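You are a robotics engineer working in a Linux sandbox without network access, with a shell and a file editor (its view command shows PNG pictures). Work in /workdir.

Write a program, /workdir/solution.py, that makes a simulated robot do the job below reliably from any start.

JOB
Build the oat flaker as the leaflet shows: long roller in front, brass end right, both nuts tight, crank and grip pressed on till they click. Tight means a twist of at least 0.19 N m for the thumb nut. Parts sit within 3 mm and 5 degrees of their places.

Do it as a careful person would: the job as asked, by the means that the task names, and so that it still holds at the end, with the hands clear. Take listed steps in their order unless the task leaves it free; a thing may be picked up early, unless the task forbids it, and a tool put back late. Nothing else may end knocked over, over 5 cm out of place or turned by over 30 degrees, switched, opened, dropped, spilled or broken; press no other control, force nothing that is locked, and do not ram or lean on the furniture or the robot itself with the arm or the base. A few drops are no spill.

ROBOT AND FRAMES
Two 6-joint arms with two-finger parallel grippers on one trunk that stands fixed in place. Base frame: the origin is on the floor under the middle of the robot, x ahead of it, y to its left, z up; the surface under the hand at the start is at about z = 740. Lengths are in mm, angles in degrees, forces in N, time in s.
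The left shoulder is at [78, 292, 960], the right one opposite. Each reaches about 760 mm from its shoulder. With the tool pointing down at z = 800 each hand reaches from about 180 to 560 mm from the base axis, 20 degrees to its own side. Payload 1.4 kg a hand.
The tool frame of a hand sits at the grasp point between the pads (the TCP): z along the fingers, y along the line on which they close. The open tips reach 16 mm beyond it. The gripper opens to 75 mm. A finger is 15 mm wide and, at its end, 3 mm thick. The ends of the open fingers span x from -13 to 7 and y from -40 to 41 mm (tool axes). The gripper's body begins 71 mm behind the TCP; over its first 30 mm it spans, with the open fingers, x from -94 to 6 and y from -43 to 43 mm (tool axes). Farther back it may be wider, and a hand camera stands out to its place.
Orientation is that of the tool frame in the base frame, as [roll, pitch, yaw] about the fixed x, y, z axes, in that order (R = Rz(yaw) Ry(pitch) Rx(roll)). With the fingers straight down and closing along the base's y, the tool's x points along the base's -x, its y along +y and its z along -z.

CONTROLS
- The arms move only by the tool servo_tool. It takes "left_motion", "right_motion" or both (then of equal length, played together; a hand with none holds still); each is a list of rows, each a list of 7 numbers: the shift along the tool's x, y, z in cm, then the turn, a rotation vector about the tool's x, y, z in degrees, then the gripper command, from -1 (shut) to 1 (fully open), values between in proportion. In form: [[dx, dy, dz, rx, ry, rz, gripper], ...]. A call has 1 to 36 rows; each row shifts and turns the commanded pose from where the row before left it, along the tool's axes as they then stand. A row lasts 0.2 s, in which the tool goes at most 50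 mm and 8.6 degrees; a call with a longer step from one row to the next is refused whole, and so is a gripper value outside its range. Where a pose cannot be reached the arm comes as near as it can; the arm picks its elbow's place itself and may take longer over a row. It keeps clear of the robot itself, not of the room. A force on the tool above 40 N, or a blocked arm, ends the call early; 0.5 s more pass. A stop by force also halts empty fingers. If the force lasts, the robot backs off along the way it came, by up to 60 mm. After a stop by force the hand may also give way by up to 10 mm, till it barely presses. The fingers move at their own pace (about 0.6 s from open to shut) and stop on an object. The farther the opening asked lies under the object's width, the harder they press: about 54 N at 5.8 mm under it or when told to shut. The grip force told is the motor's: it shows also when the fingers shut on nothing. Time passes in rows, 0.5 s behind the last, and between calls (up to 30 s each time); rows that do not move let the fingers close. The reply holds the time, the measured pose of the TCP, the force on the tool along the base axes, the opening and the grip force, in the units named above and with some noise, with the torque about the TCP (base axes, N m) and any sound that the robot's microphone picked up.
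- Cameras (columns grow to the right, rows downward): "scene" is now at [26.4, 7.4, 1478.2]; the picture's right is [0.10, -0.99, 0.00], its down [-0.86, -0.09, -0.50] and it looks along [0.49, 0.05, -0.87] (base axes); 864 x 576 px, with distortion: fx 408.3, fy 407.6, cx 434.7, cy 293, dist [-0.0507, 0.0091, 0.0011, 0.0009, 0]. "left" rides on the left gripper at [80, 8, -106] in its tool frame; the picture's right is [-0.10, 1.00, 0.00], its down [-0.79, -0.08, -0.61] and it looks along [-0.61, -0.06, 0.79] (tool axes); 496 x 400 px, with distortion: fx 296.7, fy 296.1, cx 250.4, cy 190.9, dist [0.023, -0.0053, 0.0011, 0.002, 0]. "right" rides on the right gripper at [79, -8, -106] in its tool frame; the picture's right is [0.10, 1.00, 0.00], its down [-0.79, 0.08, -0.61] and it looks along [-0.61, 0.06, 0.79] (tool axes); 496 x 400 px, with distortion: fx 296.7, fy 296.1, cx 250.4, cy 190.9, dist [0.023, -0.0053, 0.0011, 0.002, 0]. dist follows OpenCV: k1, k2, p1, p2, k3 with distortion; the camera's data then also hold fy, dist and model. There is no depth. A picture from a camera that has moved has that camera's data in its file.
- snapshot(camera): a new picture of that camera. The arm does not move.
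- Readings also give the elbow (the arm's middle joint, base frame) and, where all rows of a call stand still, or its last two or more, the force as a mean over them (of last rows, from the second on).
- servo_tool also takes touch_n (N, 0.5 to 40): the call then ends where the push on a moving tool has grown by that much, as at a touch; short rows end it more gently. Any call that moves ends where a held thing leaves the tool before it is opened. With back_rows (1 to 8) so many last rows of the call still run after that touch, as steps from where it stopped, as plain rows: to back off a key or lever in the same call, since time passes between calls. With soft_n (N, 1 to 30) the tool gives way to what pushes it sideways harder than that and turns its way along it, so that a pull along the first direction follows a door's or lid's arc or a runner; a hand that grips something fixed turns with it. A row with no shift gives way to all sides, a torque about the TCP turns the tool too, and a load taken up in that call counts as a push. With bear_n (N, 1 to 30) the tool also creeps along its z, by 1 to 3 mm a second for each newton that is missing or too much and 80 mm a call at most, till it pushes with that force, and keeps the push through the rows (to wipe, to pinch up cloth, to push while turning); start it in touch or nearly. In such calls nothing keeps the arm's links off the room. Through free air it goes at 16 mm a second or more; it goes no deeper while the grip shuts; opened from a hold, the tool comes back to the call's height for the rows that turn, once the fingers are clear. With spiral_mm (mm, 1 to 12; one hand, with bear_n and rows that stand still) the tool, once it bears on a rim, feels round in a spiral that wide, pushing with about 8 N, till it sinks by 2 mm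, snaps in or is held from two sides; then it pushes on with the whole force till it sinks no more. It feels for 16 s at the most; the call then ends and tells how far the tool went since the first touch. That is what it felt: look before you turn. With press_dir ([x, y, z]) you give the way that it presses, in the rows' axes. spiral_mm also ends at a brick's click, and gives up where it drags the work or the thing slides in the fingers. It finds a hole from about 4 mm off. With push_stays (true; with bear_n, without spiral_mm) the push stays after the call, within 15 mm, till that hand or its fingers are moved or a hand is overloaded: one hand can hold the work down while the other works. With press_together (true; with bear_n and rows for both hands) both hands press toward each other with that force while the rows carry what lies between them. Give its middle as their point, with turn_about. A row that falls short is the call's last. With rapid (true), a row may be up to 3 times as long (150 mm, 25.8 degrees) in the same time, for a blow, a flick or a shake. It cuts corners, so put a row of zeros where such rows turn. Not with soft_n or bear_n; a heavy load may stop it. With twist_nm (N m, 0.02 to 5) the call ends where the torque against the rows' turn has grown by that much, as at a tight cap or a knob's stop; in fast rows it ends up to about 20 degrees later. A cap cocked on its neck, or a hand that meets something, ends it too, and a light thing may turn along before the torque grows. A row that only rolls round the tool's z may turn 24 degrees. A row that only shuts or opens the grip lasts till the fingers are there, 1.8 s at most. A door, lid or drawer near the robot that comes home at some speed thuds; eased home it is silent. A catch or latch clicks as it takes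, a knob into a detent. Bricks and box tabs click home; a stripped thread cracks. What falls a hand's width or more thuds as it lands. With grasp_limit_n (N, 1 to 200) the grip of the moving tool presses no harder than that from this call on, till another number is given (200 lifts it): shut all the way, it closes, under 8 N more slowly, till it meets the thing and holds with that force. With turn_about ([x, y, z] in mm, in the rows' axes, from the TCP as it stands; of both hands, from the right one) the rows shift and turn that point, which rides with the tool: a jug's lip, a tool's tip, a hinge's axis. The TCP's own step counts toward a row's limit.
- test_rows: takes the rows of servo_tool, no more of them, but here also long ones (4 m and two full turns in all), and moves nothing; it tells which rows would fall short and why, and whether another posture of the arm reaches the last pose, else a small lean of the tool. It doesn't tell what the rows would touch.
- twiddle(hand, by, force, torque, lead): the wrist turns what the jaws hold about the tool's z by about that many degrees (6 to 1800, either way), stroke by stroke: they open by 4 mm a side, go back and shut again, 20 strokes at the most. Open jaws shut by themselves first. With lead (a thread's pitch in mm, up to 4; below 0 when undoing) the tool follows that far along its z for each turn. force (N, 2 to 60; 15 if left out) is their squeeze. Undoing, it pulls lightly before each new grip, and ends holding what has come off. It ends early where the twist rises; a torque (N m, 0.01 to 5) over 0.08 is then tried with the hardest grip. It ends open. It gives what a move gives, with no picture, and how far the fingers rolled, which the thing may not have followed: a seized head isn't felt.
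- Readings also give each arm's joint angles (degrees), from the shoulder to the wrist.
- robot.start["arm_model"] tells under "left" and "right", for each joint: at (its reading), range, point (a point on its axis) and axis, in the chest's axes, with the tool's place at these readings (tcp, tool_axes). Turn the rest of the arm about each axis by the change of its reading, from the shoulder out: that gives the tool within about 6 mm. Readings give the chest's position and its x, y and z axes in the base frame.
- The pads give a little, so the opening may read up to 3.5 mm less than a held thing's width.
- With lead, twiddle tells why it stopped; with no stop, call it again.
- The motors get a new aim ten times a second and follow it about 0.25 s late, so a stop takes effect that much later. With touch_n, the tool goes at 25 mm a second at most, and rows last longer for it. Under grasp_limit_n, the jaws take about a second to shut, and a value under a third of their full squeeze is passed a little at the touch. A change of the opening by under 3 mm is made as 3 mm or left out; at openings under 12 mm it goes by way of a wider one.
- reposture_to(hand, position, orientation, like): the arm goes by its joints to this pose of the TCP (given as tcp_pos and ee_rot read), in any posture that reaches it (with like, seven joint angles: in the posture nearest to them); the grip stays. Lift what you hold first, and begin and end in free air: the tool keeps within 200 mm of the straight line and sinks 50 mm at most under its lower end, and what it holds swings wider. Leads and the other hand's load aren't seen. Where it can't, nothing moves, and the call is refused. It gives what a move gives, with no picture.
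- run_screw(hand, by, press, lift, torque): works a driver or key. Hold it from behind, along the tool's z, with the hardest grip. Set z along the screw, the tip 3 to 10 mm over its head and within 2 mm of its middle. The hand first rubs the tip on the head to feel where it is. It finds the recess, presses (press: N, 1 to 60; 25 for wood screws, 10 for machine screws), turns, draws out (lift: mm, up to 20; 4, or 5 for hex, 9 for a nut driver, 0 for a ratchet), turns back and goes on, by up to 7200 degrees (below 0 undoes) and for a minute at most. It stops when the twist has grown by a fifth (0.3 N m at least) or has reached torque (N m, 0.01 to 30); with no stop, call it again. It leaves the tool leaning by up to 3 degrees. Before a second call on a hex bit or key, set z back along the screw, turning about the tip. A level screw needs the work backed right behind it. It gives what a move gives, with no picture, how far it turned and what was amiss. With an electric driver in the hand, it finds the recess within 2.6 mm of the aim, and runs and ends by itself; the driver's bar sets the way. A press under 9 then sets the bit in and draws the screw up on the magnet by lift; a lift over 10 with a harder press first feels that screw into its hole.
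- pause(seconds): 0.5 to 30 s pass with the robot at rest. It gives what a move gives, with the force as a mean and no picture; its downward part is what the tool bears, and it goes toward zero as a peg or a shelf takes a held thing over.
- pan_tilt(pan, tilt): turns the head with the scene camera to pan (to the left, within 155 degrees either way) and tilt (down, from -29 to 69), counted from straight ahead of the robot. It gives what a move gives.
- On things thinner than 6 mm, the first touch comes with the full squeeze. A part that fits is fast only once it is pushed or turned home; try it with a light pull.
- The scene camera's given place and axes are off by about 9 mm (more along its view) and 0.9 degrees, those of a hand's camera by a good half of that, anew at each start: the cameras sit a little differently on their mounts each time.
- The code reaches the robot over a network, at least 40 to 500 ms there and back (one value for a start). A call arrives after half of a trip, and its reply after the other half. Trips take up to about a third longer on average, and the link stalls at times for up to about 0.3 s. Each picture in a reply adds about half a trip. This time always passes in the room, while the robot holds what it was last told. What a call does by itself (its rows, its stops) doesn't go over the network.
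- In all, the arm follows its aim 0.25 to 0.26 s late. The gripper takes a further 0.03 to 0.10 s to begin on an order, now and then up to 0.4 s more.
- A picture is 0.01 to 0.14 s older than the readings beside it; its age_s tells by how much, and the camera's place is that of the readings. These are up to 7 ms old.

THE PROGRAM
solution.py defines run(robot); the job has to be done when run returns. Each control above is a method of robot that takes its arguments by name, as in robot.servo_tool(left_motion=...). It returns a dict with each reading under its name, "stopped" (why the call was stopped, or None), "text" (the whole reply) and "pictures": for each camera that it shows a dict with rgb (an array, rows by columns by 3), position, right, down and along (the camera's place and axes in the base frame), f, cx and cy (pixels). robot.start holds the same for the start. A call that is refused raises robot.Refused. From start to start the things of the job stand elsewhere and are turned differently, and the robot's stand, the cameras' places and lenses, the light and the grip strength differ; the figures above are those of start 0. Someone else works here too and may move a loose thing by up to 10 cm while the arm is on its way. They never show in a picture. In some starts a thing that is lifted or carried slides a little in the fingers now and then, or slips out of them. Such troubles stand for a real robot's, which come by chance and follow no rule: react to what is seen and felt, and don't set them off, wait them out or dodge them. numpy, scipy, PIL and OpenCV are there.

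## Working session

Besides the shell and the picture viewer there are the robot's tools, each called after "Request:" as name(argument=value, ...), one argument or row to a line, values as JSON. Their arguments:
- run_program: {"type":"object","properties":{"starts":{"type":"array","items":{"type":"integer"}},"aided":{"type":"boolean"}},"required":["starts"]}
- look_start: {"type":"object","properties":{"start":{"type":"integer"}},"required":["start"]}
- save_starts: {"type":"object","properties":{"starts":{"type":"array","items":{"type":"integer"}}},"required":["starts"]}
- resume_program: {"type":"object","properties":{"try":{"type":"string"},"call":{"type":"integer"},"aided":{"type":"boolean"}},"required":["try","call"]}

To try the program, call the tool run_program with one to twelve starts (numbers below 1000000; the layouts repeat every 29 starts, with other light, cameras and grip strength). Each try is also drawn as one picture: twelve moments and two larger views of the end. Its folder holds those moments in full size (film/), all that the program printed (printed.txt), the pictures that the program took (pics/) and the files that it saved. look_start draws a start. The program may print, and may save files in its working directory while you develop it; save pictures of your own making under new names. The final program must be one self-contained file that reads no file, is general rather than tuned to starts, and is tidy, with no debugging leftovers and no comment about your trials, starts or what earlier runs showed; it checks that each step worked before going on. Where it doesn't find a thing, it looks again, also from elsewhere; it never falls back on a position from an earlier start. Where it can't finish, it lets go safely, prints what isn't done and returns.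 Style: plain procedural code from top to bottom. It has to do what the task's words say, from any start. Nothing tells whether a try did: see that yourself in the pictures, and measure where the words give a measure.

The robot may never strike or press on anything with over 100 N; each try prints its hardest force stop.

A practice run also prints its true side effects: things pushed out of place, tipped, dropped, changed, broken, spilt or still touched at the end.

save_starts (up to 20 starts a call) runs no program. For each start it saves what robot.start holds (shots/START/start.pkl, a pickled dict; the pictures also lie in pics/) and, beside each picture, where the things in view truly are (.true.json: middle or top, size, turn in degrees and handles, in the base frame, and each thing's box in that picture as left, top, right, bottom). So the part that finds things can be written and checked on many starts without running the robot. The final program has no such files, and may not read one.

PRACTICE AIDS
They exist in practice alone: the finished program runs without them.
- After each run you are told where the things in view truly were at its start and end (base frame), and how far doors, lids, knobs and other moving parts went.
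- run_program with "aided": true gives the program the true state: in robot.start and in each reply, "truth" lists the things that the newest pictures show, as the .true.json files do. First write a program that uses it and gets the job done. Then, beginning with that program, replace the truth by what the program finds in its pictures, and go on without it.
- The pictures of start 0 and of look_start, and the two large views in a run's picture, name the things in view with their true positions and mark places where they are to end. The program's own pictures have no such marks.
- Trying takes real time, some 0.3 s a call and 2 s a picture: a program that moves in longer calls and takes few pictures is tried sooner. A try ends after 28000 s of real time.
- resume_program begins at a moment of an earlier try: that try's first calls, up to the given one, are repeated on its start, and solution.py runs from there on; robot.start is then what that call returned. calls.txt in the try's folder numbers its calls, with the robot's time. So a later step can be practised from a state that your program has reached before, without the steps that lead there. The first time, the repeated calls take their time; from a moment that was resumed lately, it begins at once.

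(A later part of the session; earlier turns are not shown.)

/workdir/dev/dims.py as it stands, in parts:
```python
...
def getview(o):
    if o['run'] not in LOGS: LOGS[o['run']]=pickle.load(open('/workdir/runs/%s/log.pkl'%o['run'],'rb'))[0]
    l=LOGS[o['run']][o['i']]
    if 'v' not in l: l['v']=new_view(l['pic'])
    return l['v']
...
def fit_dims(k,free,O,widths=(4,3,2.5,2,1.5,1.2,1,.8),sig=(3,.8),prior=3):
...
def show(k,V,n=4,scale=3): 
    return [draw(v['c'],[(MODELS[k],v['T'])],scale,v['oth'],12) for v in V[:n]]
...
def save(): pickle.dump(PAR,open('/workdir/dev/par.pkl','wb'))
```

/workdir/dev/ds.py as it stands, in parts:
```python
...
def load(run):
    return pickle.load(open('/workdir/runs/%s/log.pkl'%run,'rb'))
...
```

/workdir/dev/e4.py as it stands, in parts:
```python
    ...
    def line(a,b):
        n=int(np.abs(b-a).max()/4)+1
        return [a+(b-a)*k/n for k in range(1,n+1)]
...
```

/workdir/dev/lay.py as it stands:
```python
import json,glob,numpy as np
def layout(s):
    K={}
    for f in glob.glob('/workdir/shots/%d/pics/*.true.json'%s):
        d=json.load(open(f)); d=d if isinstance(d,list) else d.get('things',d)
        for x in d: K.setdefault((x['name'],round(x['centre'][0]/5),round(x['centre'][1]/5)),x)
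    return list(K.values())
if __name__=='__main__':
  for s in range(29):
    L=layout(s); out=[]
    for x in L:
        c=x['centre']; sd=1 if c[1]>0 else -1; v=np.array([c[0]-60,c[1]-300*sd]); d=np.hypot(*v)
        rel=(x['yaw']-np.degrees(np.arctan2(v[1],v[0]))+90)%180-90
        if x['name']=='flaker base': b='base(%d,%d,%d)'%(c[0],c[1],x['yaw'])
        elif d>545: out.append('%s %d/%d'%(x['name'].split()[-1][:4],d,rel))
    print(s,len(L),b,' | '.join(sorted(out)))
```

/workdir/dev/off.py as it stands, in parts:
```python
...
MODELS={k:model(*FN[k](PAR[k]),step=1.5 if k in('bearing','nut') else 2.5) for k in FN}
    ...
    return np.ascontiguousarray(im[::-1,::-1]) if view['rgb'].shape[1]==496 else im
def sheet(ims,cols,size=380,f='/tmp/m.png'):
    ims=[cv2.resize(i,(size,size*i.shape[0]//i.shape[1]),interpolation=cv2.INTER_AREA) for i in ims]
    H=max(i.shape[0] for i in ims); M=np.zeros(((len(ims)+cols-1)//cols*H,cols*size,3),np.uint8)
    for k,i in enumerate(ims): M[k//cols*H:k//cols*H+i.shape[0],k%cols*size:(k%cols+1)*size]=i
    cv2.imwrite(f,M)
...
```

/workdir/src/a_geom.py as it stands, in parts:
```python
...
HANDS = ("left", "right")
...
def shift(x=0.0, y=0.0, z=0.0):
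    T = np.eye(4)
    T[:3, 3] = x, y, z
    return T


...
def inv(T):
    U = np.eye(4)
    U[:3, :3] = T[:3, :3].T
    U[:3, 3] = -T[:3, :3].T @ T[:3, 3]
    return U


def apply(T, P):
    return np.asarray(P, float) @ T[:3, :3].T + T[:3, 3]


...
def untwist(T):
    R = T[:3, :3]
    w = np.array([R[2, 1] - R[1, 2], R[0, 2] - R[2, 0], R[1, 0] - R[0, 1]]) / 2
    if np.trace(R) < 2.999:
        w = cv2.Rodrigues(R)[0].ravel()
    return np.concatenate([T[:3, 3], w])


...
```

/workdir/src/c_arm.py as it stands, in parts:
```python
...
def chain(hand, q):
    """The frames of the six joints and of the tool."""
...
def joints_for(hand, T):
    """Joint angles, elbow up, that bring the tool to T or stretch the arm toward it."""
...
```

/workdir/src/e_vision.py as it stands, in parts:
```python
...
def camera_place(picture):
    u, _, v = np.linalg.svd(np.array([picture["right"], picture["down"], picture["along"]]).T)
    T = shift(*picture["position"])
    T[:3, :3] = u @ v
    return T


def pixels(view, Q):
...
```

Request:
run_program(
  starts=[0,24],
)

```text
start 0: the program ran to its end; ended at 166 s after 139 calls; force stops 0; side effects: none; picture: runs/009_start0/film.png
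truly, at the start (base frame, mm): flaker base middle [518.0, 130.0, 815.0], turned -93.0 degrees; flaker cheek middle [567.0, 280.0, 792.0], turned -74.0 degrees; bearing keeper middle [621.0, 536.0, 752.0], turned 29.0 degrees; bronze bearing middle [355.0, 242.0, 755.0], turned 10.0 degrees; bronze bearing middle [289.0, 181.0, 755.0], turned 7.0 degrees; flaker cheek middle [520.0, 399.0, 792.0], turned -123.0 degrees; bearing keeper middle [469.0, 569.0, 752.0], turned 37.0 degrees; bronze bearing middle [308.0, 46.0, 755.0], turned 145.0 degrees; bronze bearing middle [402.0, 216.0, 755.0], turned 19.0 degrees; long roller middle [358.0, 360.0, 768.0], turned 179.0 degrees; short roller middle [429.0, 371.0, 768.0], turned 179.0 degrees; flaker deck middle [546.0, -71.0, 744.0], turned -90.0 degrees; flaker hopper middle [548.0, -241.0, 784.0], turned -149.0 degrees; flaker hopper lid middle [390.0, -270.0, 757.0], turned 113.0 degrees; flake box middle [389.0, -135.0, 762.0], turned 80.0 degrees; thumb nut middle [361.0, 131.0, 748.0], turned -62.0 degrees
truly, at the end (base frame, mm): flaker base middle [518.0, 130.0, 815.0], turned -93.0 degrees; flaker cheek middle [567.0, 280.0, 792.0], turned -74.0 degrees; bearing keeper middle [621.0, 536.0, 752.0], turned 29.0 degrees; bronze bearing middle [355.0, 242.0, 755.0], turned 10.0 degrees; bronze bearing middle [289.0, 181.0, 755.0], turned 7.0 degrees; flaker cheek middle [520.0, 399.0, 792.0], turned -123.0 degrees; bearing keeper middle [469.0, 569.0, 752.0], turned 37.0 degrees; bronze bearing middle [308.0, 46.0, 755.0], turned 145.0 degrees; bronze bearing middle [402.0, 216.0, 755.0], turned 19.0 degrees; long roller middle [358.0, 360.0, 768.0], turned 179.0 degrees; short roller middle [429.0,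 371.0, 768.0], turned 179.0 degrees; flaker deck middle [546.0, -71.0, 744.0], turned -90.0 degrees; flaker hopper middle [548.0, -241.0, 784.0], turned -149.0 degrees; flaker hopper lid middle [390.0, -270.0, 757.0], turned 113.0 degrees; flake box middle [389.0, -135.0, 762.0], turned 80.0 degrees; thumb nut middle [361.0, 131.0, 748.0], turned -62.0 degrees
time_s: 155.1
left_tcp_pos: [222.8, 521.1, 1011.1]
left_ee_rot: [-179.9, 0.4, -140.2]
left_ft_force: [0.3, -0.3, 0.7]
left_torque: [0.02, -0.02, -0.02]
left_grip_width: 0.0
left_gripper_force: 37.3
left_joint angles: [-51.8, 10.0, 0.0, 86.6, 83.0, 89.8, -12.0]
left_elbow: [101.1, 352.0, 1219.7]
right_tcp_pos: [276.5, -400.3, 755.9]
right_ee_rot: [179.9, 0.2, 179.9]
right_ft_force: [1.3, -0.3, -0.7]
right_torque: [0.04, 0.03, -0.04]
right_grip_width: 0.0
right_gripper_force: 41.7
right_joint angles: [-21.2, 24.6, 0.0, 133.1, 22.2, 89.9, -21.1]
right_elbow: [181.1, -346.8, 1200.0]
right joints allow a turn about the tool's z of: [150.0, -100.0]
chest position: [-0.0, 0.1, 959.9]
chest axes: [[1.0, 0.0, 0.0], [0.0, 1.0, 0.0], [0.0, 0.0, 1.0]]
head pan, tilt: [5.8, 60.3]
stopped in row 12 (right hand): the force on the tool changed by as much as was asked; the commanded pose now lies on the row's line, as far along as the tool got
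time_s: 162.3
left_tcp_pos: [222.8, 521.1, 1011.1]
left_ee_rot: [-179.9, 0.4, -140.2]
left_ft_force: [0.2, 0.3, 0.6]
left_mean force: [0.04, -0.11, -0.06]
left_torque: [-0.01, -0.01, 0.0]
left_grip_width: 0.0
left_gripper_force: 37.8
left_joint angles: [-51.8, 10.0, 0.0, 86.6, 83.1, 89.8, -12.0]
left_elbow: [101.1, 352.0, 1219.7]
right_tcp_pos: [276.5, -400.4, 755.3]
right_ee_rot: [180.0, 0.4, 179.9]
right_ft_force: [-0.8, -0.1, 7.0]
right_mean force: [-0.37, 0.17, 5.12]
right_torque: [0.06, 0.05, -0.01]
right_grip_width: 0.0
right_gripper_force: 41.3
right_joint angles: [-21.2, 24.5, 0.0, 133.3, 21.7, 89.9, -21.1]
right_elbow: [181.1, -347.0, 1199.9]
right joints allow a turn about the tool's z of: [150.0, -100.0]
chest position: [-0.1, 0.2, 959.9]
chest axes: [[1.0, 0.0, 0.0001], [0.0, 1.0, -0.0001], [-0.0001, 0.0001, 1.0]]
head pan, tilt: [5.8, 60.3]

start 24: the program ran to its end; ended at 191 s after 139 calls; force stops 0; side effects: none; picture: runs/009_start24/film.png
truly, at the start (base frame, mm): flaker base middle [475.0, 100.0, 815.0], turned -90.0 degrees; flaker cheek middle [537.0, 233.0, 792.0], turned -97.0 degrees; bearing keeper middle [669.0, 402.0, 752.0], turned -95.0 degrees; bronze bearing middle [437.0, 242.0, 755.0], turned -73.0 degrees; bronze bearing middle [363.0, 157.0, 755.0], turned -100.0 degrees; flaker cheek middle [520.0, 310.0, 792.0], turned -79.0 degrees; bearing keeper middle [482.0, 445.0, 752.0], turned -22.0 degrees; bronze bearing middle [277.0, 22.0, 755.0], turned -122.0 degrees; bronze bearing middle [365.0, 229.0, 755.0], turned -68.0 degrees; long roller middle [321.0, 367.0, 768.0], turned 179.0 degrees; short roller middle [392.0, 379.0, 768.0], turned 179.0 degrees; flaker deck middle [542.0, -114.0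, 744.0], turned -164.0 degrees; flaker hopper middle [518.0, -311.0, 784.0], turned 37.0 degrees; flaker hopper lid middle [353.0, -323.0, 757.0], turned 112.0 degrees; flake box middle [360.0, -129.0, 762.0], turned 98.0 degrees; thumb nut middle [342.0, 85.0, 748.0], turned 51.0 degrees
truly, at the end (base frame, mm): flaker base middle [475.0, 100.0, 815.0], turned -90.0 degrees; flaker cheek middle [537.0, 233.0, 792.0], turned -97.0 degrees; bearing keeper middle [669.0, 402.0, 752.0], turned -95.0 degrees; bronze bearing middle [437.0, 242.0, 755.0], turned -73.0 degrees; bronze bearing middle [363.0, 157.0, 755.0], turned -100.0 degrees; flaker cheek middle [520.0, 310.0, 792.0], turned -79.0 degrees; bearing keeper middle [482.0, 445.0, 752.0], turned -22.0 degrees; bronze bearing middle [277.0, 22.0, 755.0], turned -122.0 degrees; bronze bearing middle [365.0, 229.0, 755.0], turned -68.0 degrees; long roller middle [321.0, 367.0, 768.0], turned 179.0 degrees; short roller middle [392.0, 379.0, 768.0], turned 179.0 degrees; flaker deck middle [542.0, -114.0, 744.0], turned -164.0 degrees; flaker hopper middle [518.0, -311.0, 784.0], turned 37.0 degrees; flaker hopper lid middle [353.0, -323.0, 757.0], turned 112.0 degrees; flake box middle [360.0, -129.0, 762.0], turned 98.0 degrees; thumb nut middle [342.0, 85.0, 748.0], turned 51.0 degrees
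time_s: 178.7
left_tcp_pos: [222.6, 519.3, 1010.7]
left_ee_rot: [180.0, 0.8, -139.9]
left_ft_force: [0.4, -0.6, 0.3]
left_torque: [-0.03, 0.01, 0.05]
left_grip_width: 0.0
left_gripper_force: 36.2
left_joint angles: [-51.7, 9.2, 0.0, 87.5, 82.5, 89.8, -11.7]
left_elbow: [99.1, 348.9, 1221.0]
right_tcp_pos: [274.8, -400.3, 756.5]
right_ee_rot: [-179.8, -0.1, 179.7]
right_ft_force: [0.0, -0.9, 0.4]
right_torque: [0.0, -0.01, 0.01]
right_grip_width: 0.0
right_gripper_force: 35.6
right_joint angles: [-21.1, 24.4, 0.0, 133.2, 22.4, 90.2, -20.8]
right_elbow: [180.0, -346.1, 1200.0]
right joints allow a turn about the tool's z of: [150.0, -100.0]
chest position: [0.0, 0.0, 960.2]
chest axes: [[1.0, 0.0, 0.0], [0.0, 1.0, 0.0], [0.0, 0.0, 1.0]]
head pan, tilt: [0.9, 60.5]
stopped in row 12 (right hand): the force on the tool changed by as much as was asked; the commanded pose now lies on the row's line, as far along as the tool got
time_s: 186.7
left_tcp_pos: [222.6, 519.3, 1010.7]
left_ee_rot: [180.0, 0.8, -140.0]
left_ft_force: [0.2, -0.3, 0.6]
left_mean force: [-0.07, 0.03, -0.11]
left_torque: [-0.01, 0.0, -0.03]
left_grip_width: 0.0
left_gripper_force: 36.5
left_joint angles: [-51.7, 9.2, 0.0, 87.5, 82.5, 89.8, -11.7]
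left_elbow: [99.1, 348.9, 1221.0]
right_tcp_pos: [275.7, -400.2, 756.1]
right_ee_rot: [-179.7, 0.1, 179.8]
right_ft_force: [-2.0, 0.3, 6.9]
right_mean force: [-1.01, 0.44, 5.16]
right_torque: [-0.01, -0.06, 0.07]
right_grip_width: 0.0
right_gripper_force: 35.5
right_joint angles: [-21.0, 24.5, 0.0, 133.3, 22.1, 90.3, -20.8]
right_elbow: [181.0, -346.0, 1200.2]
right joints allow a turn about the tool's z of: [150.0, -100.0]
chest position: [-0.1, 0.1, 960.2]
chest axes: [[1.0, 0.0, 0.0001], [0.0, 1.0, -0.0001], [-0.0001, 0.0001, 1.0]]
head pan, tilt: [0.9, 60.5]
```

```bash
cd /workdir && cat > dev/a5.py <<'E'
import pickle
for f in ('a_geom','c_arm'): exec(open('/workdir/src/%s.py'%f).read())
from scipy.spatial.transform import Rotation
np.set_printoptions(precision=2,suppress=True,linewidth=200)
def pose(r,h):
    T=shift(*r[h+'_tcp_pos']); T[:3,:3]=Rotation.from_euler('xyz',r[h+'_ee_rot'],degrees=True).as_matrix(); return T
import matplotlib
E
python - <<'E'
exec(open('/workdir/dev/a5.py').read().replace('import matplotlib',''))
img=np.full((4*200,6*260,3),255,np.uint8); row=0
for s in (0,24):
    log=pickle.load(open('/workdir/runs/009_start%d/log.pkl'%s,'rb'))
    for h in HANDS:
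        L=[l for l in log if l['tag'] in('home','rand','pause')]
        qc=np.array([joints_for(h,l['cmd'][h]) for l in L]); qa=np.array([joints_for(h,pose(l['r'],h)) for l in L])
        for j in range(6):
            cv2.line(img,(j*260,row*200+100),(j*260+250,row*200+100),(200,200,200)); cv2.line(img,(j*260+130,row*200),(j*260+130,row*200+190),(200,200,200))
            for i in range(1,len(L)):
                x=np.clip(qa[i,j]-qa[i-1,j],-1,1); y=qc[i,j]-qa[i,j]
                cv2.circle(img,(int(j*260+130+x*120),int(row*200+100-y*120)),2,(0,0,255) if L[i]['tag']=='pause' else (255,0,0) if i<51 else (0,150,0),-1)
        row+=1
        d=np.array([pose(l['r'],h)[:3,3]-l['cmd'][h][:3,3] for l in L]); print(s,h,'mean',d.mean(0),'sd',d.std(0))
    for l in log:
        if l['tag'] in('press','up','touch','bear'): print(l['tag'],round(l['cmd']['right'][2,3],1),l['r']['right_tcp_pos'],l['r']['right_ft_force'],end=' | ') if s==0 else None
cv2.imwrite('/tmp/m.png',img)
E
```

```text
0 left mean [-0.11 -0.41  0.06] sd [1.03 0.94 1.23]
0 right mean [-0.15 -0.39 -0.17] sd [0.87 0.88 1.07]
press 780.0 [275.9, -400.5, 780.0] [0.3, -0.7, 1.4] | press 777.0 [276.6, -400.8, 777.4] [0.0, -0.4, 1.7] | press 774.0 [276.4, -400.8, 774.2] [-0.4, -1.1, 1.3] | press 771.0 [276.5, -400.7, 771.9] [-0.4, 0.1, 1.0] | press 768.0 [276.7, -400.5, 769.4] [0.0, -0.7, 0.5] | press 765.0 [276.1, -400.5, 766.4] [0.7, -1.3, 1.4] | press 762.0 [276.3, -400.2, 762.6] [0.9, -1.5, 0.6] | press 759.0 [276.6, -400.2, 759.9] [0.5, -1.4, 0.9] | press 756.0 [276.2, -400.1, 756.8] [-0.5, -1.5, 1.2] | press 753.0 [276.4, -400.0, 755.6] [0.1, -0.7, 3.0] | press 750.0 [276.3, -400.5, 755.3] [-1.5, 0.8, 5.5] | press 747.0 [276.4, -400.2, 755.1] [-1.0, 0.5, 8.1] | press 744.0 [276.5, -400.3, 754.8] [-1.7, 1.1, 11.5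] | press 741.0 [276.4, -400.6, 754.5] [-3.8, 1.6, 14.8] | press 738.0 [276.3, -400.7, 754.3] [-3.7, 1.2, 16.8] | press 741.0 [276.4, -400.5, 754.5] [-2.9, 1.7, 14.4] | press 745.0 [276.6, -400.1, 754.8] [-0.4, 0.2, 11.2] | press 749.0 [276.6, -400.1, 755.2] [0.7, -0.7, 6.8] | press 753.0 [276.5, -400.3, 755.6] [1.4, -0.2, 1.6] | press 757.0 [276.3, -400.1, 755.9] [1.1, -0.9, -1.1] | press 761.0 [276.2, -400.0, 759.6] [2.2, -0.7, -0.9] | press 765.0 [274.9, -399.1, 764.2] [0.7, -0.5, -1.3] | press 769.0 [274.4, -399.1, 767.3] [0.9, 0.1, -0.6] | press 773.0 [274.2, -399.0, 771.6] [0.4, -0.4, -1.1] | press 777.0 [273.7, -398.7, 774.6] [-0.4, 0.3, -0.7] | press 781.0 [273.1, -398.6, 778.7] [-0.6, 0.0, -0.7] | up 801.0 [273.3, -398.7, 799.1] [-0.6, 0.3, -0.4] | touch 741.0 [276.5, -400.3, 755.9] [1.3, -0.3, -0.7] | up 748.0 [275.0, -399.6, 760.8] [1.1, -0.8, -0.6] | up 755.0 [273.1, -398.8, 767.7] [0.4, 0.0, -0.7] | up 762.0 [273.6, -399.0, 773.9] [-0.2, -0.2, -0.9] | bear 762.0 [276.5, -400.4, 755.3] [-0.8, -0.1, 7.0] | up 769.0 [276.4, -400.2, 755.8] [0.7, -0.1, 0.7] | up 776.0 [273.6, -399.1, 760.1] [0.7, -0.2, -1.1] | up 783.0 [273.2, -398.8, 766.9] [-0.1, 0.6, -1.4] | 24 left mean [ 0.14 -0.12  0.22] sd [0.89 0.72 1.15]
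24 right mean [-0.4  -0.37 -0.11] sd [0.89 0.8  1.21]
```

View /tmp/m.png

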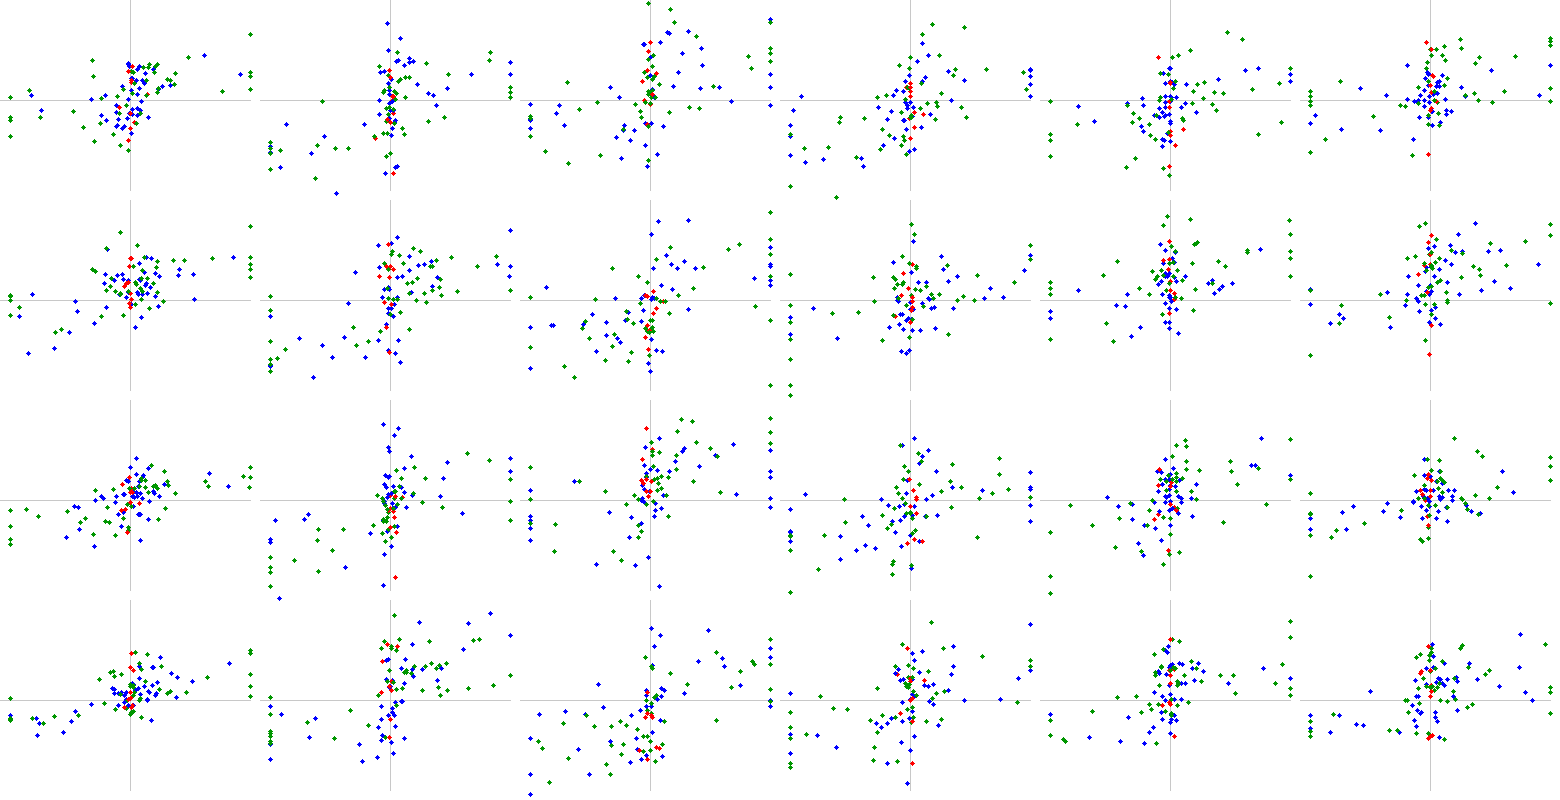

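```bash
cd /workdir && python - <<'E'
exec(open('/workdir/dev/a5.py').read().replace('import matplotlib',''))
from scipy.optimize import least_squares
for s in (0,24):
    log=pickle.load(open('/workdir/runs/009_start%d/log.pkl'%s,'rb'))
    for h in HANDS:
        L=[l for l in log if l['tag'] in('home','rand','pause')]
        qc=np.array([joints_for(h,l['cmd'][h]) for l in L]); T=[pose(l['r'],h) for l in L]
        d=np.array([untwist(inv(T[i-1])@T[i])*np.r_[1,1,1,[57.3]*3] for i in range(1,len(L)) if L[i]['tag']=='pause']); print('pause change rms',np.sqrt((d**2).mean(0)))
        def res(p):
            q=qc[0].copy(); out=[]
            for i in range(len(L)):
                c=qc[i]+p[6:12]; q=np.clip(q,c-p[:6],c+p[:6]); q=q+(c-q)*p[12]
                out.append(untwist(inv(chain(h,q)[-1])@T[i])*np.r_[1,1,1,[57.3*2]*3])
            return np.array(out)[2:].ravel()
        f=least_squares(res,np.r_[[.25]*6,[0]*6,.1],diff_step=1e-2,x_scale=.1); r=f.fun.reshape(-1,6)
        print(s,h,f.x,'rms',r.std(0)/np.r_[1,1,1,2,2,2],'raw',res(np.zeros(13)).reshape(-1,6).std(0)/np.r_[1,1,1,2,2,2],'lag1',[round(np.corrcoef(r[1:,k],r[:-1,k])[0,1],1) for k in range(3)])
L=[l for l in log if l['tag']=='pause' or l['tag']=='rand'][5:12]
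for l in L: print(l['tag'],l['r']['time_s'],l['r']['left_tcp_pos'],l['r']['left_ee_rot'],l['r']['left_joint angles'],joints_for('left',l['cmd']['left']))
E
```

```text
pause change rms [0.11 0.29 0.1  0.03 0.03 0.04]
0 left [ 0.25  0.41  0.29  0.24  0.29  0.27 -0.03  0.15 -0.14  0.12  0.04 -0.05  0.22] rms [0.73 0.66 0.72 0.12 0.15 0.14] raw [1.02 0.91 1.15 0.2  0.24 0.18] lag1 [np.float64(0.5), np.float64(0.6), np.float64(0.6)]
pause change rms [0.11 0.11 0.07 0.02 0.04 0.03]
0 right [ 0.56  0.59  0.54  0.38  0.63  0.52 -0.08  0.03  0.02  0.03 -0.13 -0.11  0.47] rms [0.64 0.57 0.66 0.13 0.17 0.14] raw [0.88 0.89 1.01 0.18 0.23 0.21] lag1 [np.float64(0.5), np.float64(0.2), np.float64(0.4)]
pause change rms [0.1  0.13 0.12 0.06 0.04 0.03]
24 left [ 0.28  0.65  0.48  0.36  0.44  0.38 -0.    0.12 -0.16  0.14 -0.03 -0.    0.4 ] rms [0.59 0.57 0.55 0.13 0.15 0.12] raw [0.92 0.73 1.1  0.21 0.23 0.16] lag1 [np.float64(0.4), np.float64(0.5), np.float64(0.5)]
pause change rms [0.07 0.06 0.06 0.   0.05 0.04]
24 right [ 0.24  0.37  0.35  0.28  0.34  0.26 -0.01 -0.03  0.12 -0.02 -0.04 -0.02  0.14] rms [0.75 0.51 0.67 0.11 0.17 0.16] raw [1.09 0.8  1.03 0.21 0.26 0.24] lag1 [np.float64(0.5), np.float64(0.5), np.float64(0.4)]
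rand 8.7 [370.7, 150.6, 933.6] [-179.9, 0.0, -179.8] [22.8, 25.5, 0.0, 83.8, 70.6, 89.9, 23.0] [-22.43  25.52  69.95  84.51   0.3  -22.83]
rand 10.2 [371.4, 151.8, 933.6] [-179.9, 0.0, -179.8] [22.6, 25.5, 0.0, 83.8, 70.6, 89.9, 22.8] [-22.52  25.47  70.12  84.3   -0.12 -22.69]
rand 11.2 [371.3, 151.0, 933.2] [179.9, 0.2, -179.9] [22.8, 25.5, 0.0, 83.8, 70.5, 90.2, 22.9] [-22.78  25.7   70.14  84.2   -0.54 -22.94]
rand 12.2 [371.4, 151.1, 933.6] [179.8, 0.3, 180.0] [22.9, 25.5, 0.0, 83.8, 70.5, 90.3, 22.9] [-22.81  25.58  70.15  84.23  -0.33 -23.02]
pause 14.9 [371.6, 151.4, 933.3] [179.8, 0.2, -179.9] [22.8, 25.5, 0.0, 83.8, 70.5, 90.3, 22.9] [-22.81  25.58  70.15  84.23  -0.33 -23.02]
rand 15.8 [372.4, 151.9, 931.5] [179.4, 0.6, -179.9] [22.9, 25.5, 0.0, 84.2, 69.9, 90.8, 23.0] [-22.86  25.49  70.68  83.46  -0.77 -22.92]
rand 17.2 [369.0, 151.1, 927.6] [179.5, 1.0, -179.5] [23.2, 24.6, 0.0, 86.4, 68.3, 90.8, 23.7] [-23.58  24.39  72.55  82.04  -1.2  -23.94]
```

```bash
cd /workdir
cat > /tmp/v.py <<'E'
exec(open('/workdir/dev/dims.py').read())
al=pickle.load(open('/tmp/off_008.pkl','rb'))
O=sorted([o for o in al if o['k']=='crank'],key=lambda o:-o['L'])[:12]
print([(o['i'],round(o['q'],2)) for o in O])
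ims=[]
for o in O:
    v=getview(o); uv=pixels(v,apply(o['T'],MODELS['crank']['points'])); c=(uv.min(0)+uv.max(0))/2; h=(uv.max(0)-uv.min(0)).max()/2+15
    im=cv2.copyMakeBorder(np.clip(255*(v['rgb'][:,:,::-1]/255.)**.7,0,255).astype(np.uint8),200,200,200,200,cv2.BORDER_CONSTANT)
    ims.append(cv2.resize(im[int(c[1]-h)+200:int(c[1]+h)+200,int(c[0]-h)+200:int(c[0]+h)+200][::-1,::-1],(380,380),interpolation=cv2.INTER_CUBIC))
sheet(ims,4)
E
export OMP_NUM_THREADS=1 OPENBLAS_NUM_THREADS=1; python /tmp/v.py; python - <<'E'
import sys; sys.path.insert(0,'/workdir/dev')
from lay import *
for s in range(32):
    for x in layout(s):
        if 'crank' in x['name'] or 'grip' in x['name']: print(s,x)
print([x['yaw'] for s in range(29) for x in layout(s) if 'long' in x['name']])
print([[x['centre'][:2]+[x['yaw']] for x in layout(s) if 'base' in x['name']] for s in (0,29,1,30,2,31)])
E
```

```text
[(51, np.float64(0.71)), (49, np.float64(0.55)), (45, np.float64(0.58)), (50, np.float64(0.55)), (46, np.float64(0.4)), (47, np.float64(0.7)), (48, np.float64(0.59)), (53, np.float64(0.46)), (52, np.float64(0.66)), (31, np.float64(0.54)), (29, np.float64(0.57)), (38, np.float64(0.54))]
2 {'name': 'crank arm', 'centre': [511.0, -324.0, 750.0], 'size': [82.0, 22.0, 28.0], 'yaw': -79.0, 'tilt': 90, 'foot_top_z': [737.0, 762.0], 'box': [575, 285, 596, 301]}
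31 {'name': 'crank arm', 'centre': [511.0, -325.0, 750.0], 'size': [82.0, 22.0, 28.0], 'yaw': -79.0, 'tilt': 90, 'foot_top_z': [737.0, 762.0], 'box': [550, 272, 591, 290]}
[179.0, -175.0, 175.0, 168.0, -179.0, -172.0, -180.0, -175.0, -171.0, 180.0, 174.0, -172.0, 180.0, 175.0, -176.0, -174.0, -178.0, 176.0, -179.0, -180.0, -177.0, 179.0, 173.0, 180.0, 179.0, 177.0, -170.0, -178.0, 170.0]
[[[518.0, 130.0, -93.0]], [[518.0, 130.0, -93.0]], [[527.0, 81.0, -92.0]], [[527.0, 81.0, -92.0]], [[560.0, 26.0, -101.0]], [[560.0, 26.0, -101.0]]]
```

View /tmp/m.png

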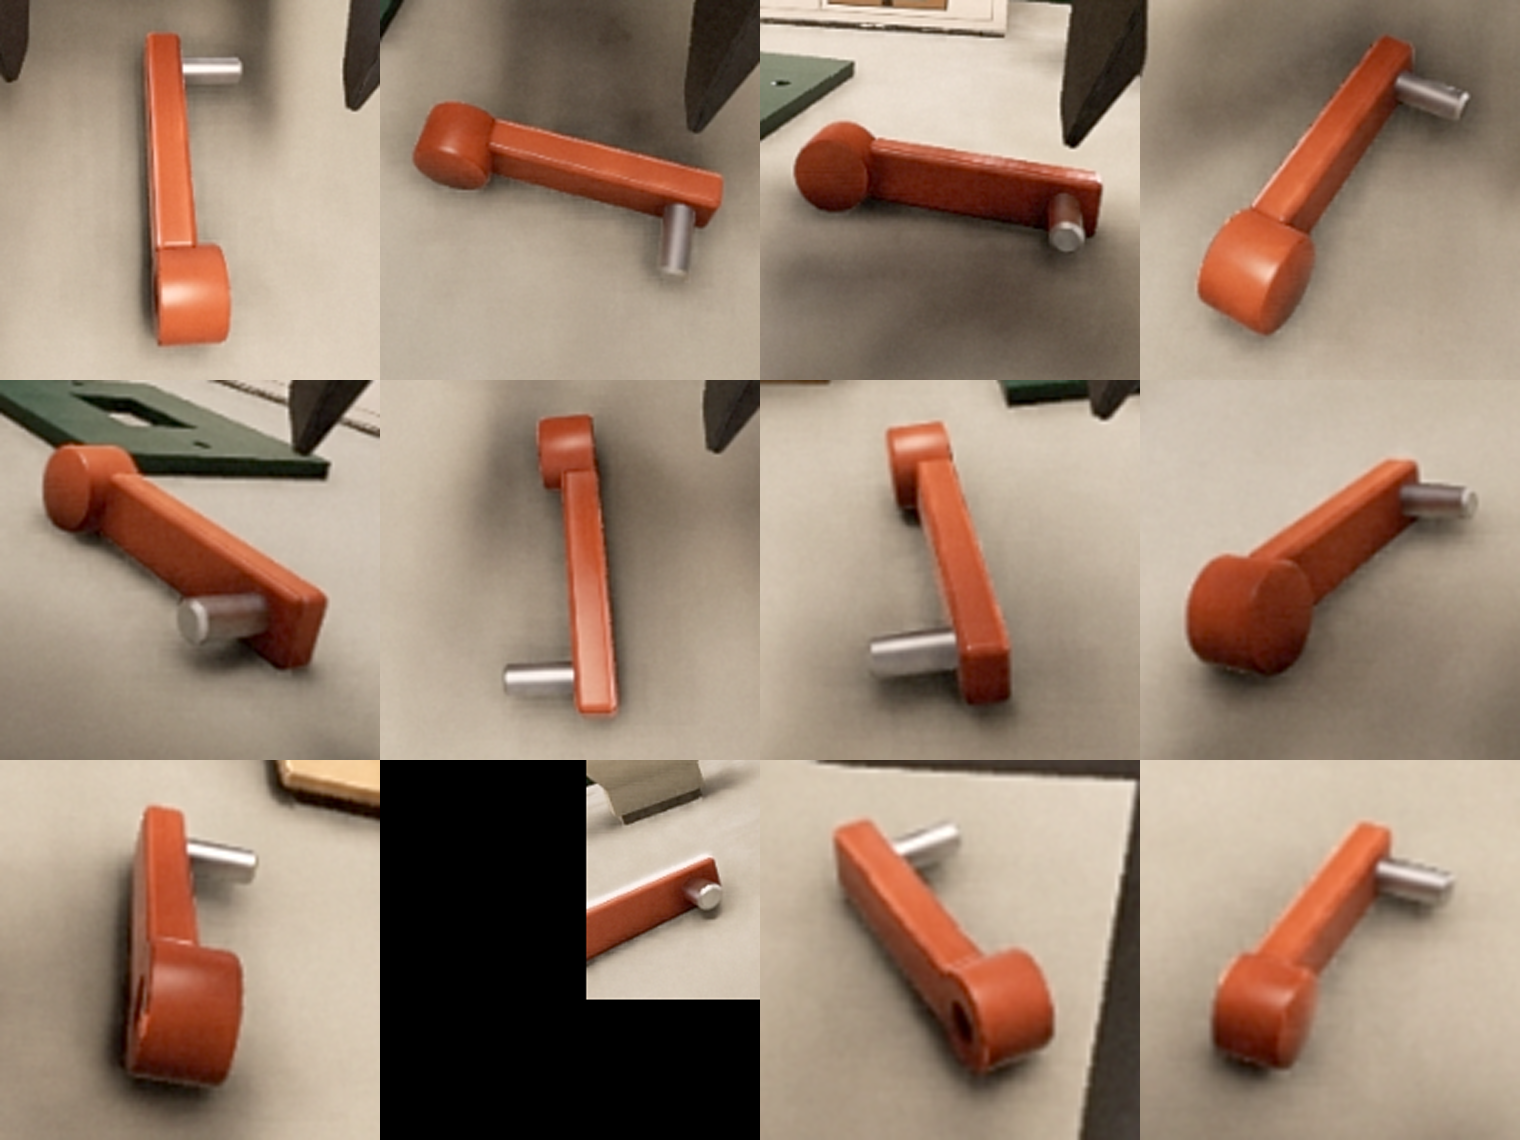

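```bash
cd /workdir && cat > /tmp/v.py <<'E'
exec(open('/workdir/dev/dims.py').read())
al=pickle.load(open('/tmp/off_008.pkl','rb'))
O=sorted([o for o in al if o['k']=='crank'],key=lambda o:-o['L'])[:14]
PAR['crank'].update(R=11,L=71,t=28,h=16,b=10,w=8,c=62,r=3.5,hr=4.3,a=0)
V=fit_dims('crank',['h','b','w','c','r','t','hr'],O,widths=(6,5,4,3,2.5,2,1.5,1.2,1,.8),sig=(2,2))
V=fit_dims('crank',['h','b','w','c','r','t','R','hr'],[dict(o,T=v['T']) for o,v in zip(O,V)],widths=(3,2,1.5,1.2,1,.8),sig=(2,2))
sheet(show('crank',V,12),4); save()
E
export OMP_NUM_THREADS=1 OPENBLAS_NUM_THREADS=1; python /tmp/v.py
```

```text
crank h=15.32(0.10) b=9.56(0.07) w=7.24(0.05) c=62.54(0.12) r=3.67(0.06) t=27.72(0.16) hr=5.36(0.55) | q 0.81 n 14
crank h=15.38(0.10) b=9.65(0.07) w=7.22(0.05) c=62.65(0.12) r=3.69(0.06) t=27.83(0.16) R=10.96(0.05) hr=5.83(0.58) | q 0.80 n 14
```

View /tmp/m.png

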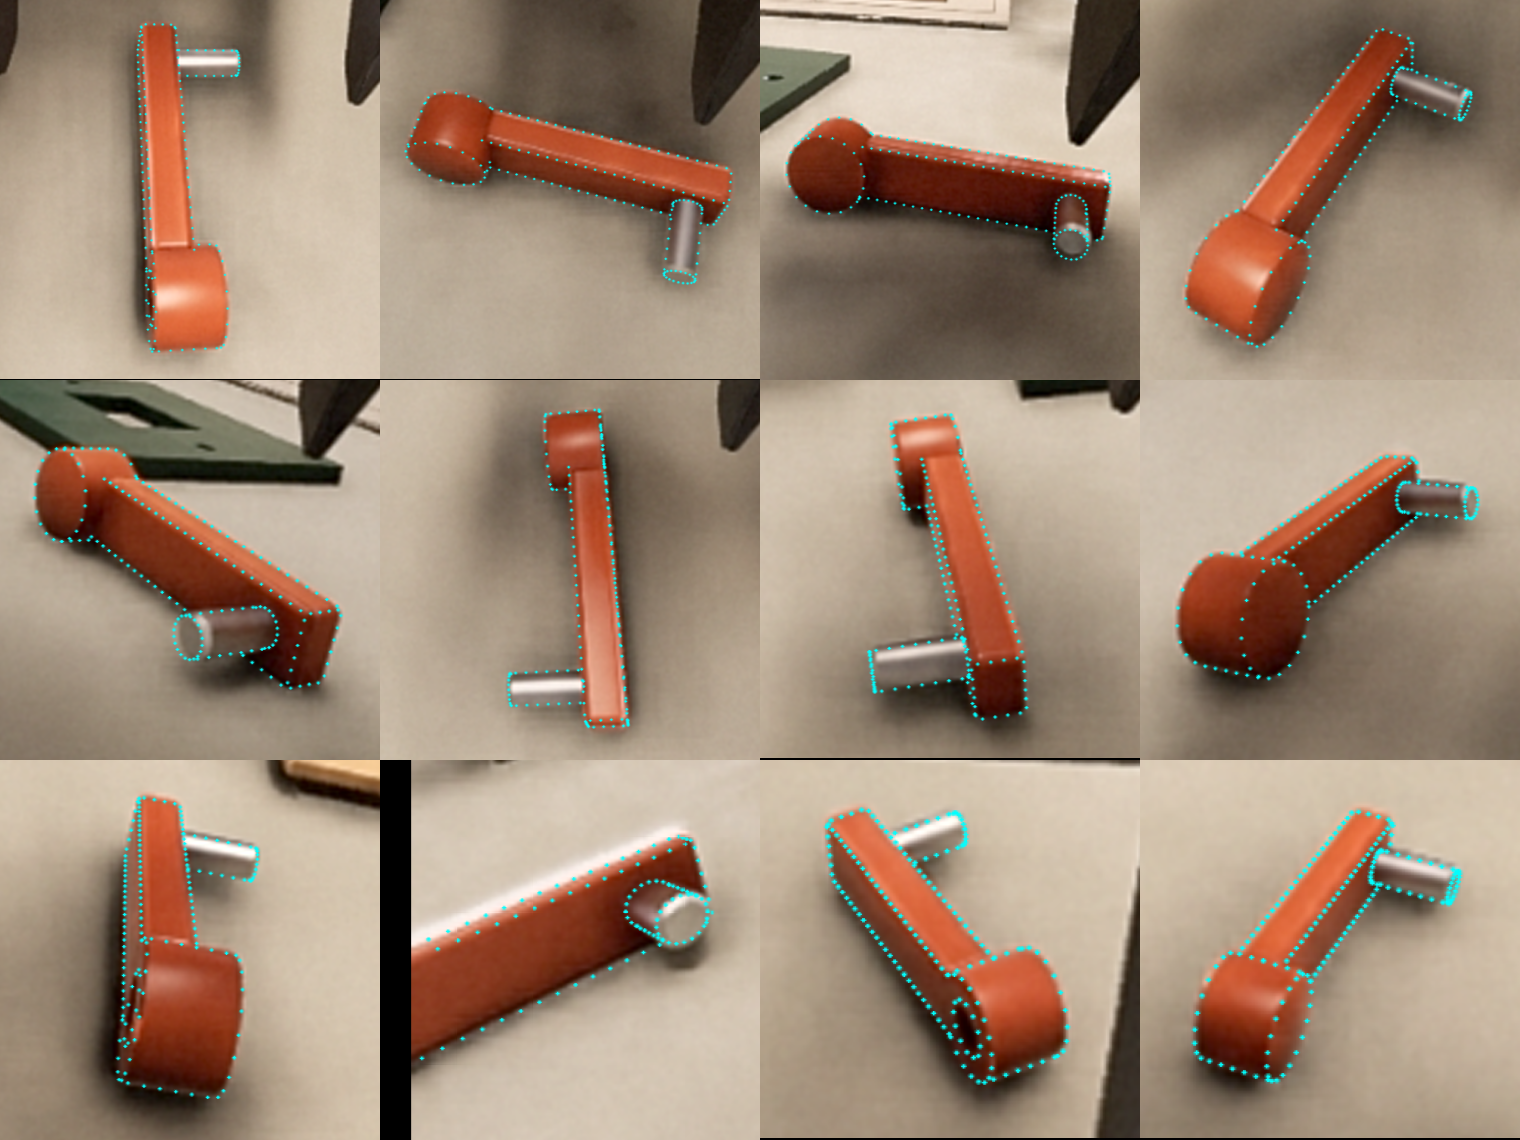

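```bash
cd /workdir && cat > /tmp/v.py <<'E'
exec(open('/workdir/dev/dims.py').read())
al=pickle.load(open('/tmp/off_008.pkl','rb'))
ims=[]
for run,px,z in (('008_start2',(985-640+110,255+120),750),('008_start0',(359+110,203+120),760),('008_start9',(329+110,565-320+120),760)):
    log=pickle.load(open('/workdir/runs/%s/log.pkl'%run,'rb'))[0]; p=[l for l in log if l['h']=='scene'][0]['pic']; C=camera_place(p)
    d=C[:3,:3]@[(px[0]-p['cx'])/p['f'],(px[1]-p['cy'])/p['fy'],1]; P=C[:3,3]+d*(z-C[2,3])/d[2]; print(P)
    seen={}
    for o in al:
        if o['run']==run: seen[o['i']]=o
    c=[]
    for i,o in seen.items():
        Q=apply(inv(o['C']),P); v=getview(o); uv=pixels(v,Q)
        if Q[2]>50 and 20<uv[0]<476 and 20<uv[1]<330: c.append((Q[2],i,uv,v))
    for z,i,uv,v in sorted(c,key=lambda x:x[0])[:10 if run[-1]=='2' else 5]:
        h=45*297/z
        im=cv2.copyMakeBorder(np.clip(255*(v['rgb'][:,:,::-1]/255.)**.6,0,255).astype(np.uint8),200,200,200,200,cv2.BORDER_CONSTANT)
        ims.append(cv2.resize(im[int(uv[1]-h)+200:int(uv[1]+h)+200,int(uv[0]-h)+200:int(uv[0]+h)+200][::-1,::-1],(300,300),interpolation=cv2.INTER_CUBIC))
sheet(ims,5,300)
E
export OMP_NUM_THREADS=1 OPENBLAS_NUM_THREADS=1; python /tmp/v.py
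```

```text
[350.43 -58.07 750.  ]
[374.3  -24.35 760.  ]
[335.89 -18.38 760.  ]
```

View /tmp/m.png

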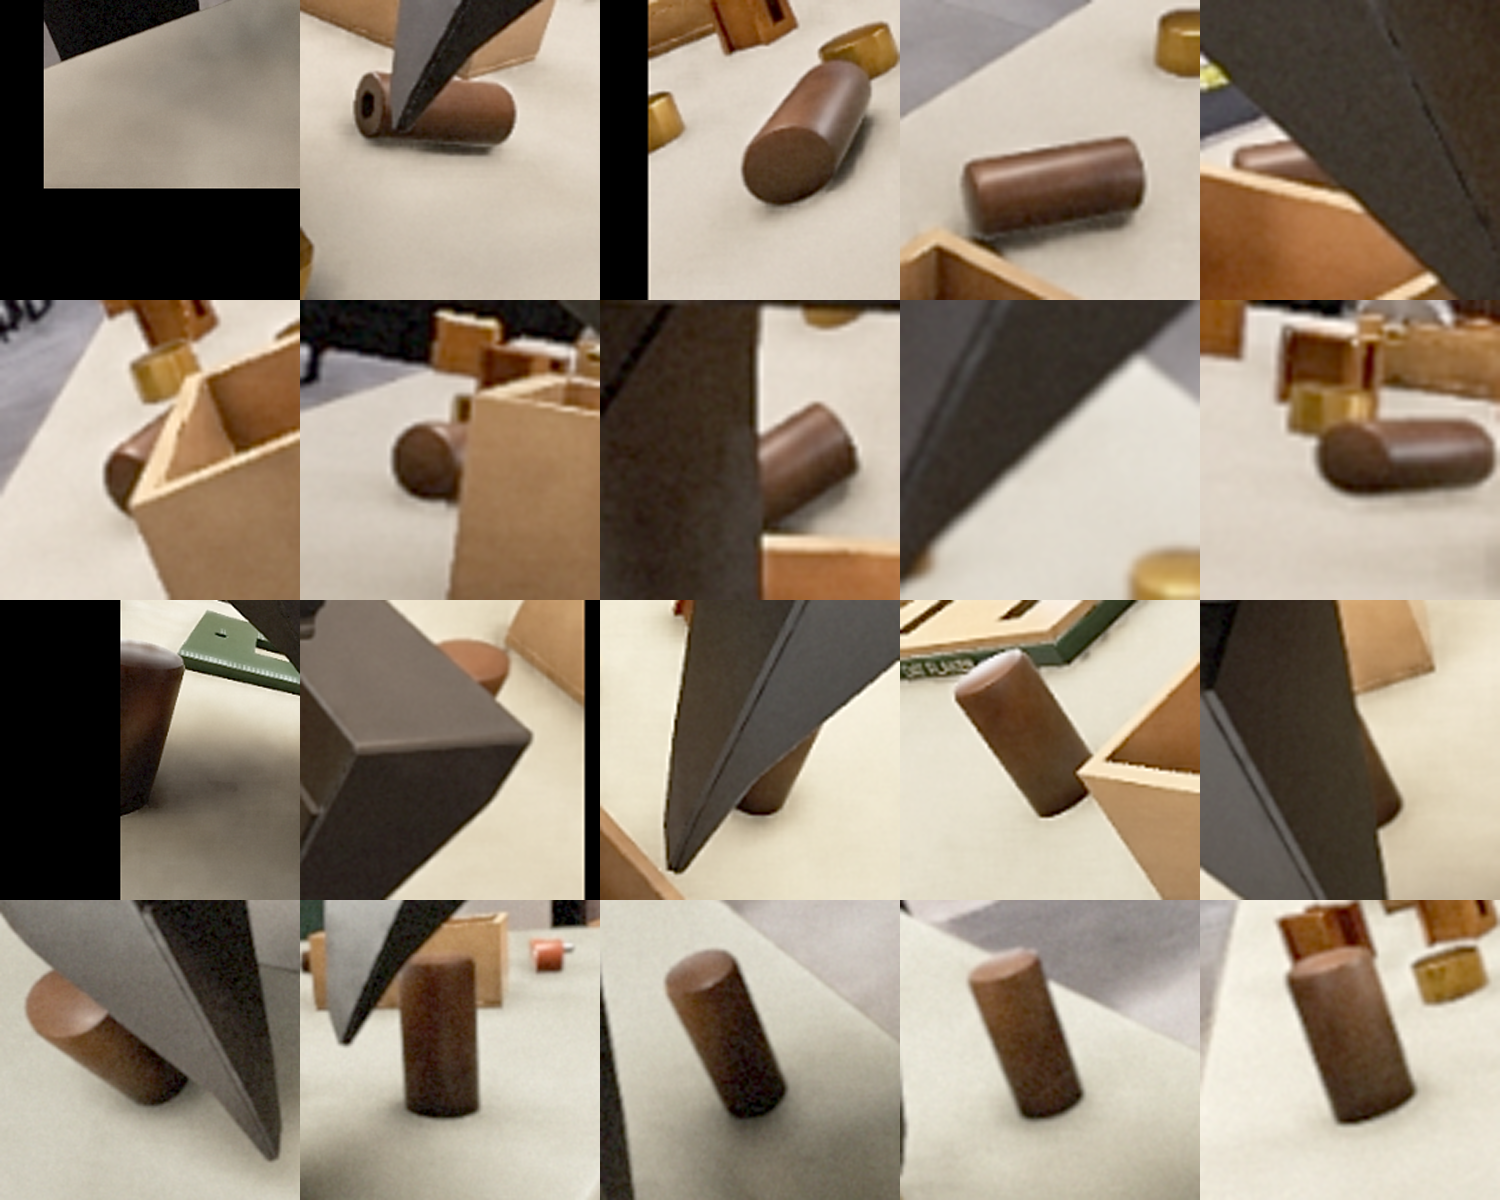

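```bash
cd /workdir
python - <<'E'
import pickle,numpy as np,cv2
C=pickle.load(open('/tmp/colours.pkl','rb')); print(type(C), {k:np.array(v).shape for k,v in C.items()} if isinstance(C,dict) else len(C))
E
```

```text
Traceback (most recent call last):
  File "<stdin>", line 2, in <module>
ValueError: setting an array element with a sequence. The requested array has an inhomogeneous shape after 1 dimensions. The detected shape was (247,) + inhomogeneous part.
```

```bash
cd /workdir && python - <<'E'
import pickle,numpy as np,cv2
C=pickle.load(open('/tmp/colours.pkl','rb')); 
for k,v in C.items(): print(k,len(v),np.array(v[0]).shape)
img=np.full((2*330,5*330,3),255,np.uint8)
cols=dict(table=(0,0,0),wood=(0,160,255),green=(0,160,0),steel=(200,100,100),bronze=(0,60,160),brass=(0,220,220),brown=(120,0,120),red=(0,0,255),cream=(255,200,0))
groups=[('table','cream','steel'),('wood','green'),('bronze',),('brass','red'),('brown',)]
for g,G in enumerate(groups):
  for i in range(-4,11,2):
    cv2.line(img,(int(g*330+110+i*20),0),(int(g*330+110+i*20),660),(225,225,225) if i else (150,150,150))
  for i in range(0,11,2): cv2.line(img,(g*330,int(50+i*20)),(g*330+320,int(50+i*20)),(225,225,225) if i else (150,150,150))
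  for i in range(0,7): cv2.line(img,(g*330,int(380+i*45)),(g*330+320,int(380+i*45)),(225,225,225) if i else (150,150,150))
  for k in G[::-1]:
    for key in C:
      if (key if isinstance(key,str) else key[0])!=k: continue
      X=np.vstack(C[key]); X=X[np.random.default_rng(0).integers(len(X),size=1500)]
      for a,b,l in X[:,:3]:
        for p in ((g*330+110+a*200,50-b*200),(g*330+110+a*200,380-l*90)):
            if 0<p[0]<1650 and 0<p[1]<660: img[int(p[1]),int(p[0])]=cols[k]
cv2.imwrite('/tmp/m.png',img)
E
```

```text
table 247 (106, 3)
('ref', '008_start0', 'left') 31 (1, 3)
wood:rack 28 (80, 3)
steel:long 29 (74, 3)
brass:long 22 (6, 3)
steel:short 23 (80, 3)
wood:base 126 (58, 3)
green:base 124 (17, 3)
steel:base 108 (5, 3)
wood:cheek 111 (80, 3)
bronze:bearing 159 (80, 3)
('ref', '008_start0', 'right') 21 (1, 3)
cream:hopper 26 (80, 3)
wood:box 62 (79, 3)
brown:box 39 (1, 3)
wood:lid 26 (74, 3)
brown:lid 20 (6, 3)
brown:keeper 63 (80, 3)
brass:nut 70 (80, 3)
green:deck 85 (80, 3)
('ref', '008_start2', 'left') 22 (1, 3)
('ref', '008_start2', 'right') 31 (1, 3)
steel:crank 4 (7, 3)
red:crank 4 (73, 3)
('ref', '008_start9', 'left') 30 (1, 3)
('ref', '008_start9', 'right') 18 (1, 3)
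('ref', '006_start1', 'left') 17 (1, 3)
('ref', '006_start1', 'right') 13 (1, 3)
('ref', '006_start11', 'left') 17 (1, 3)
('ref', '006_start11', 'right') 15 (1, 3)
('ref', '006_start24', 'left') 17 (1, 3)
('ref', '006_start24', 'right') 15 (1, 3)
```

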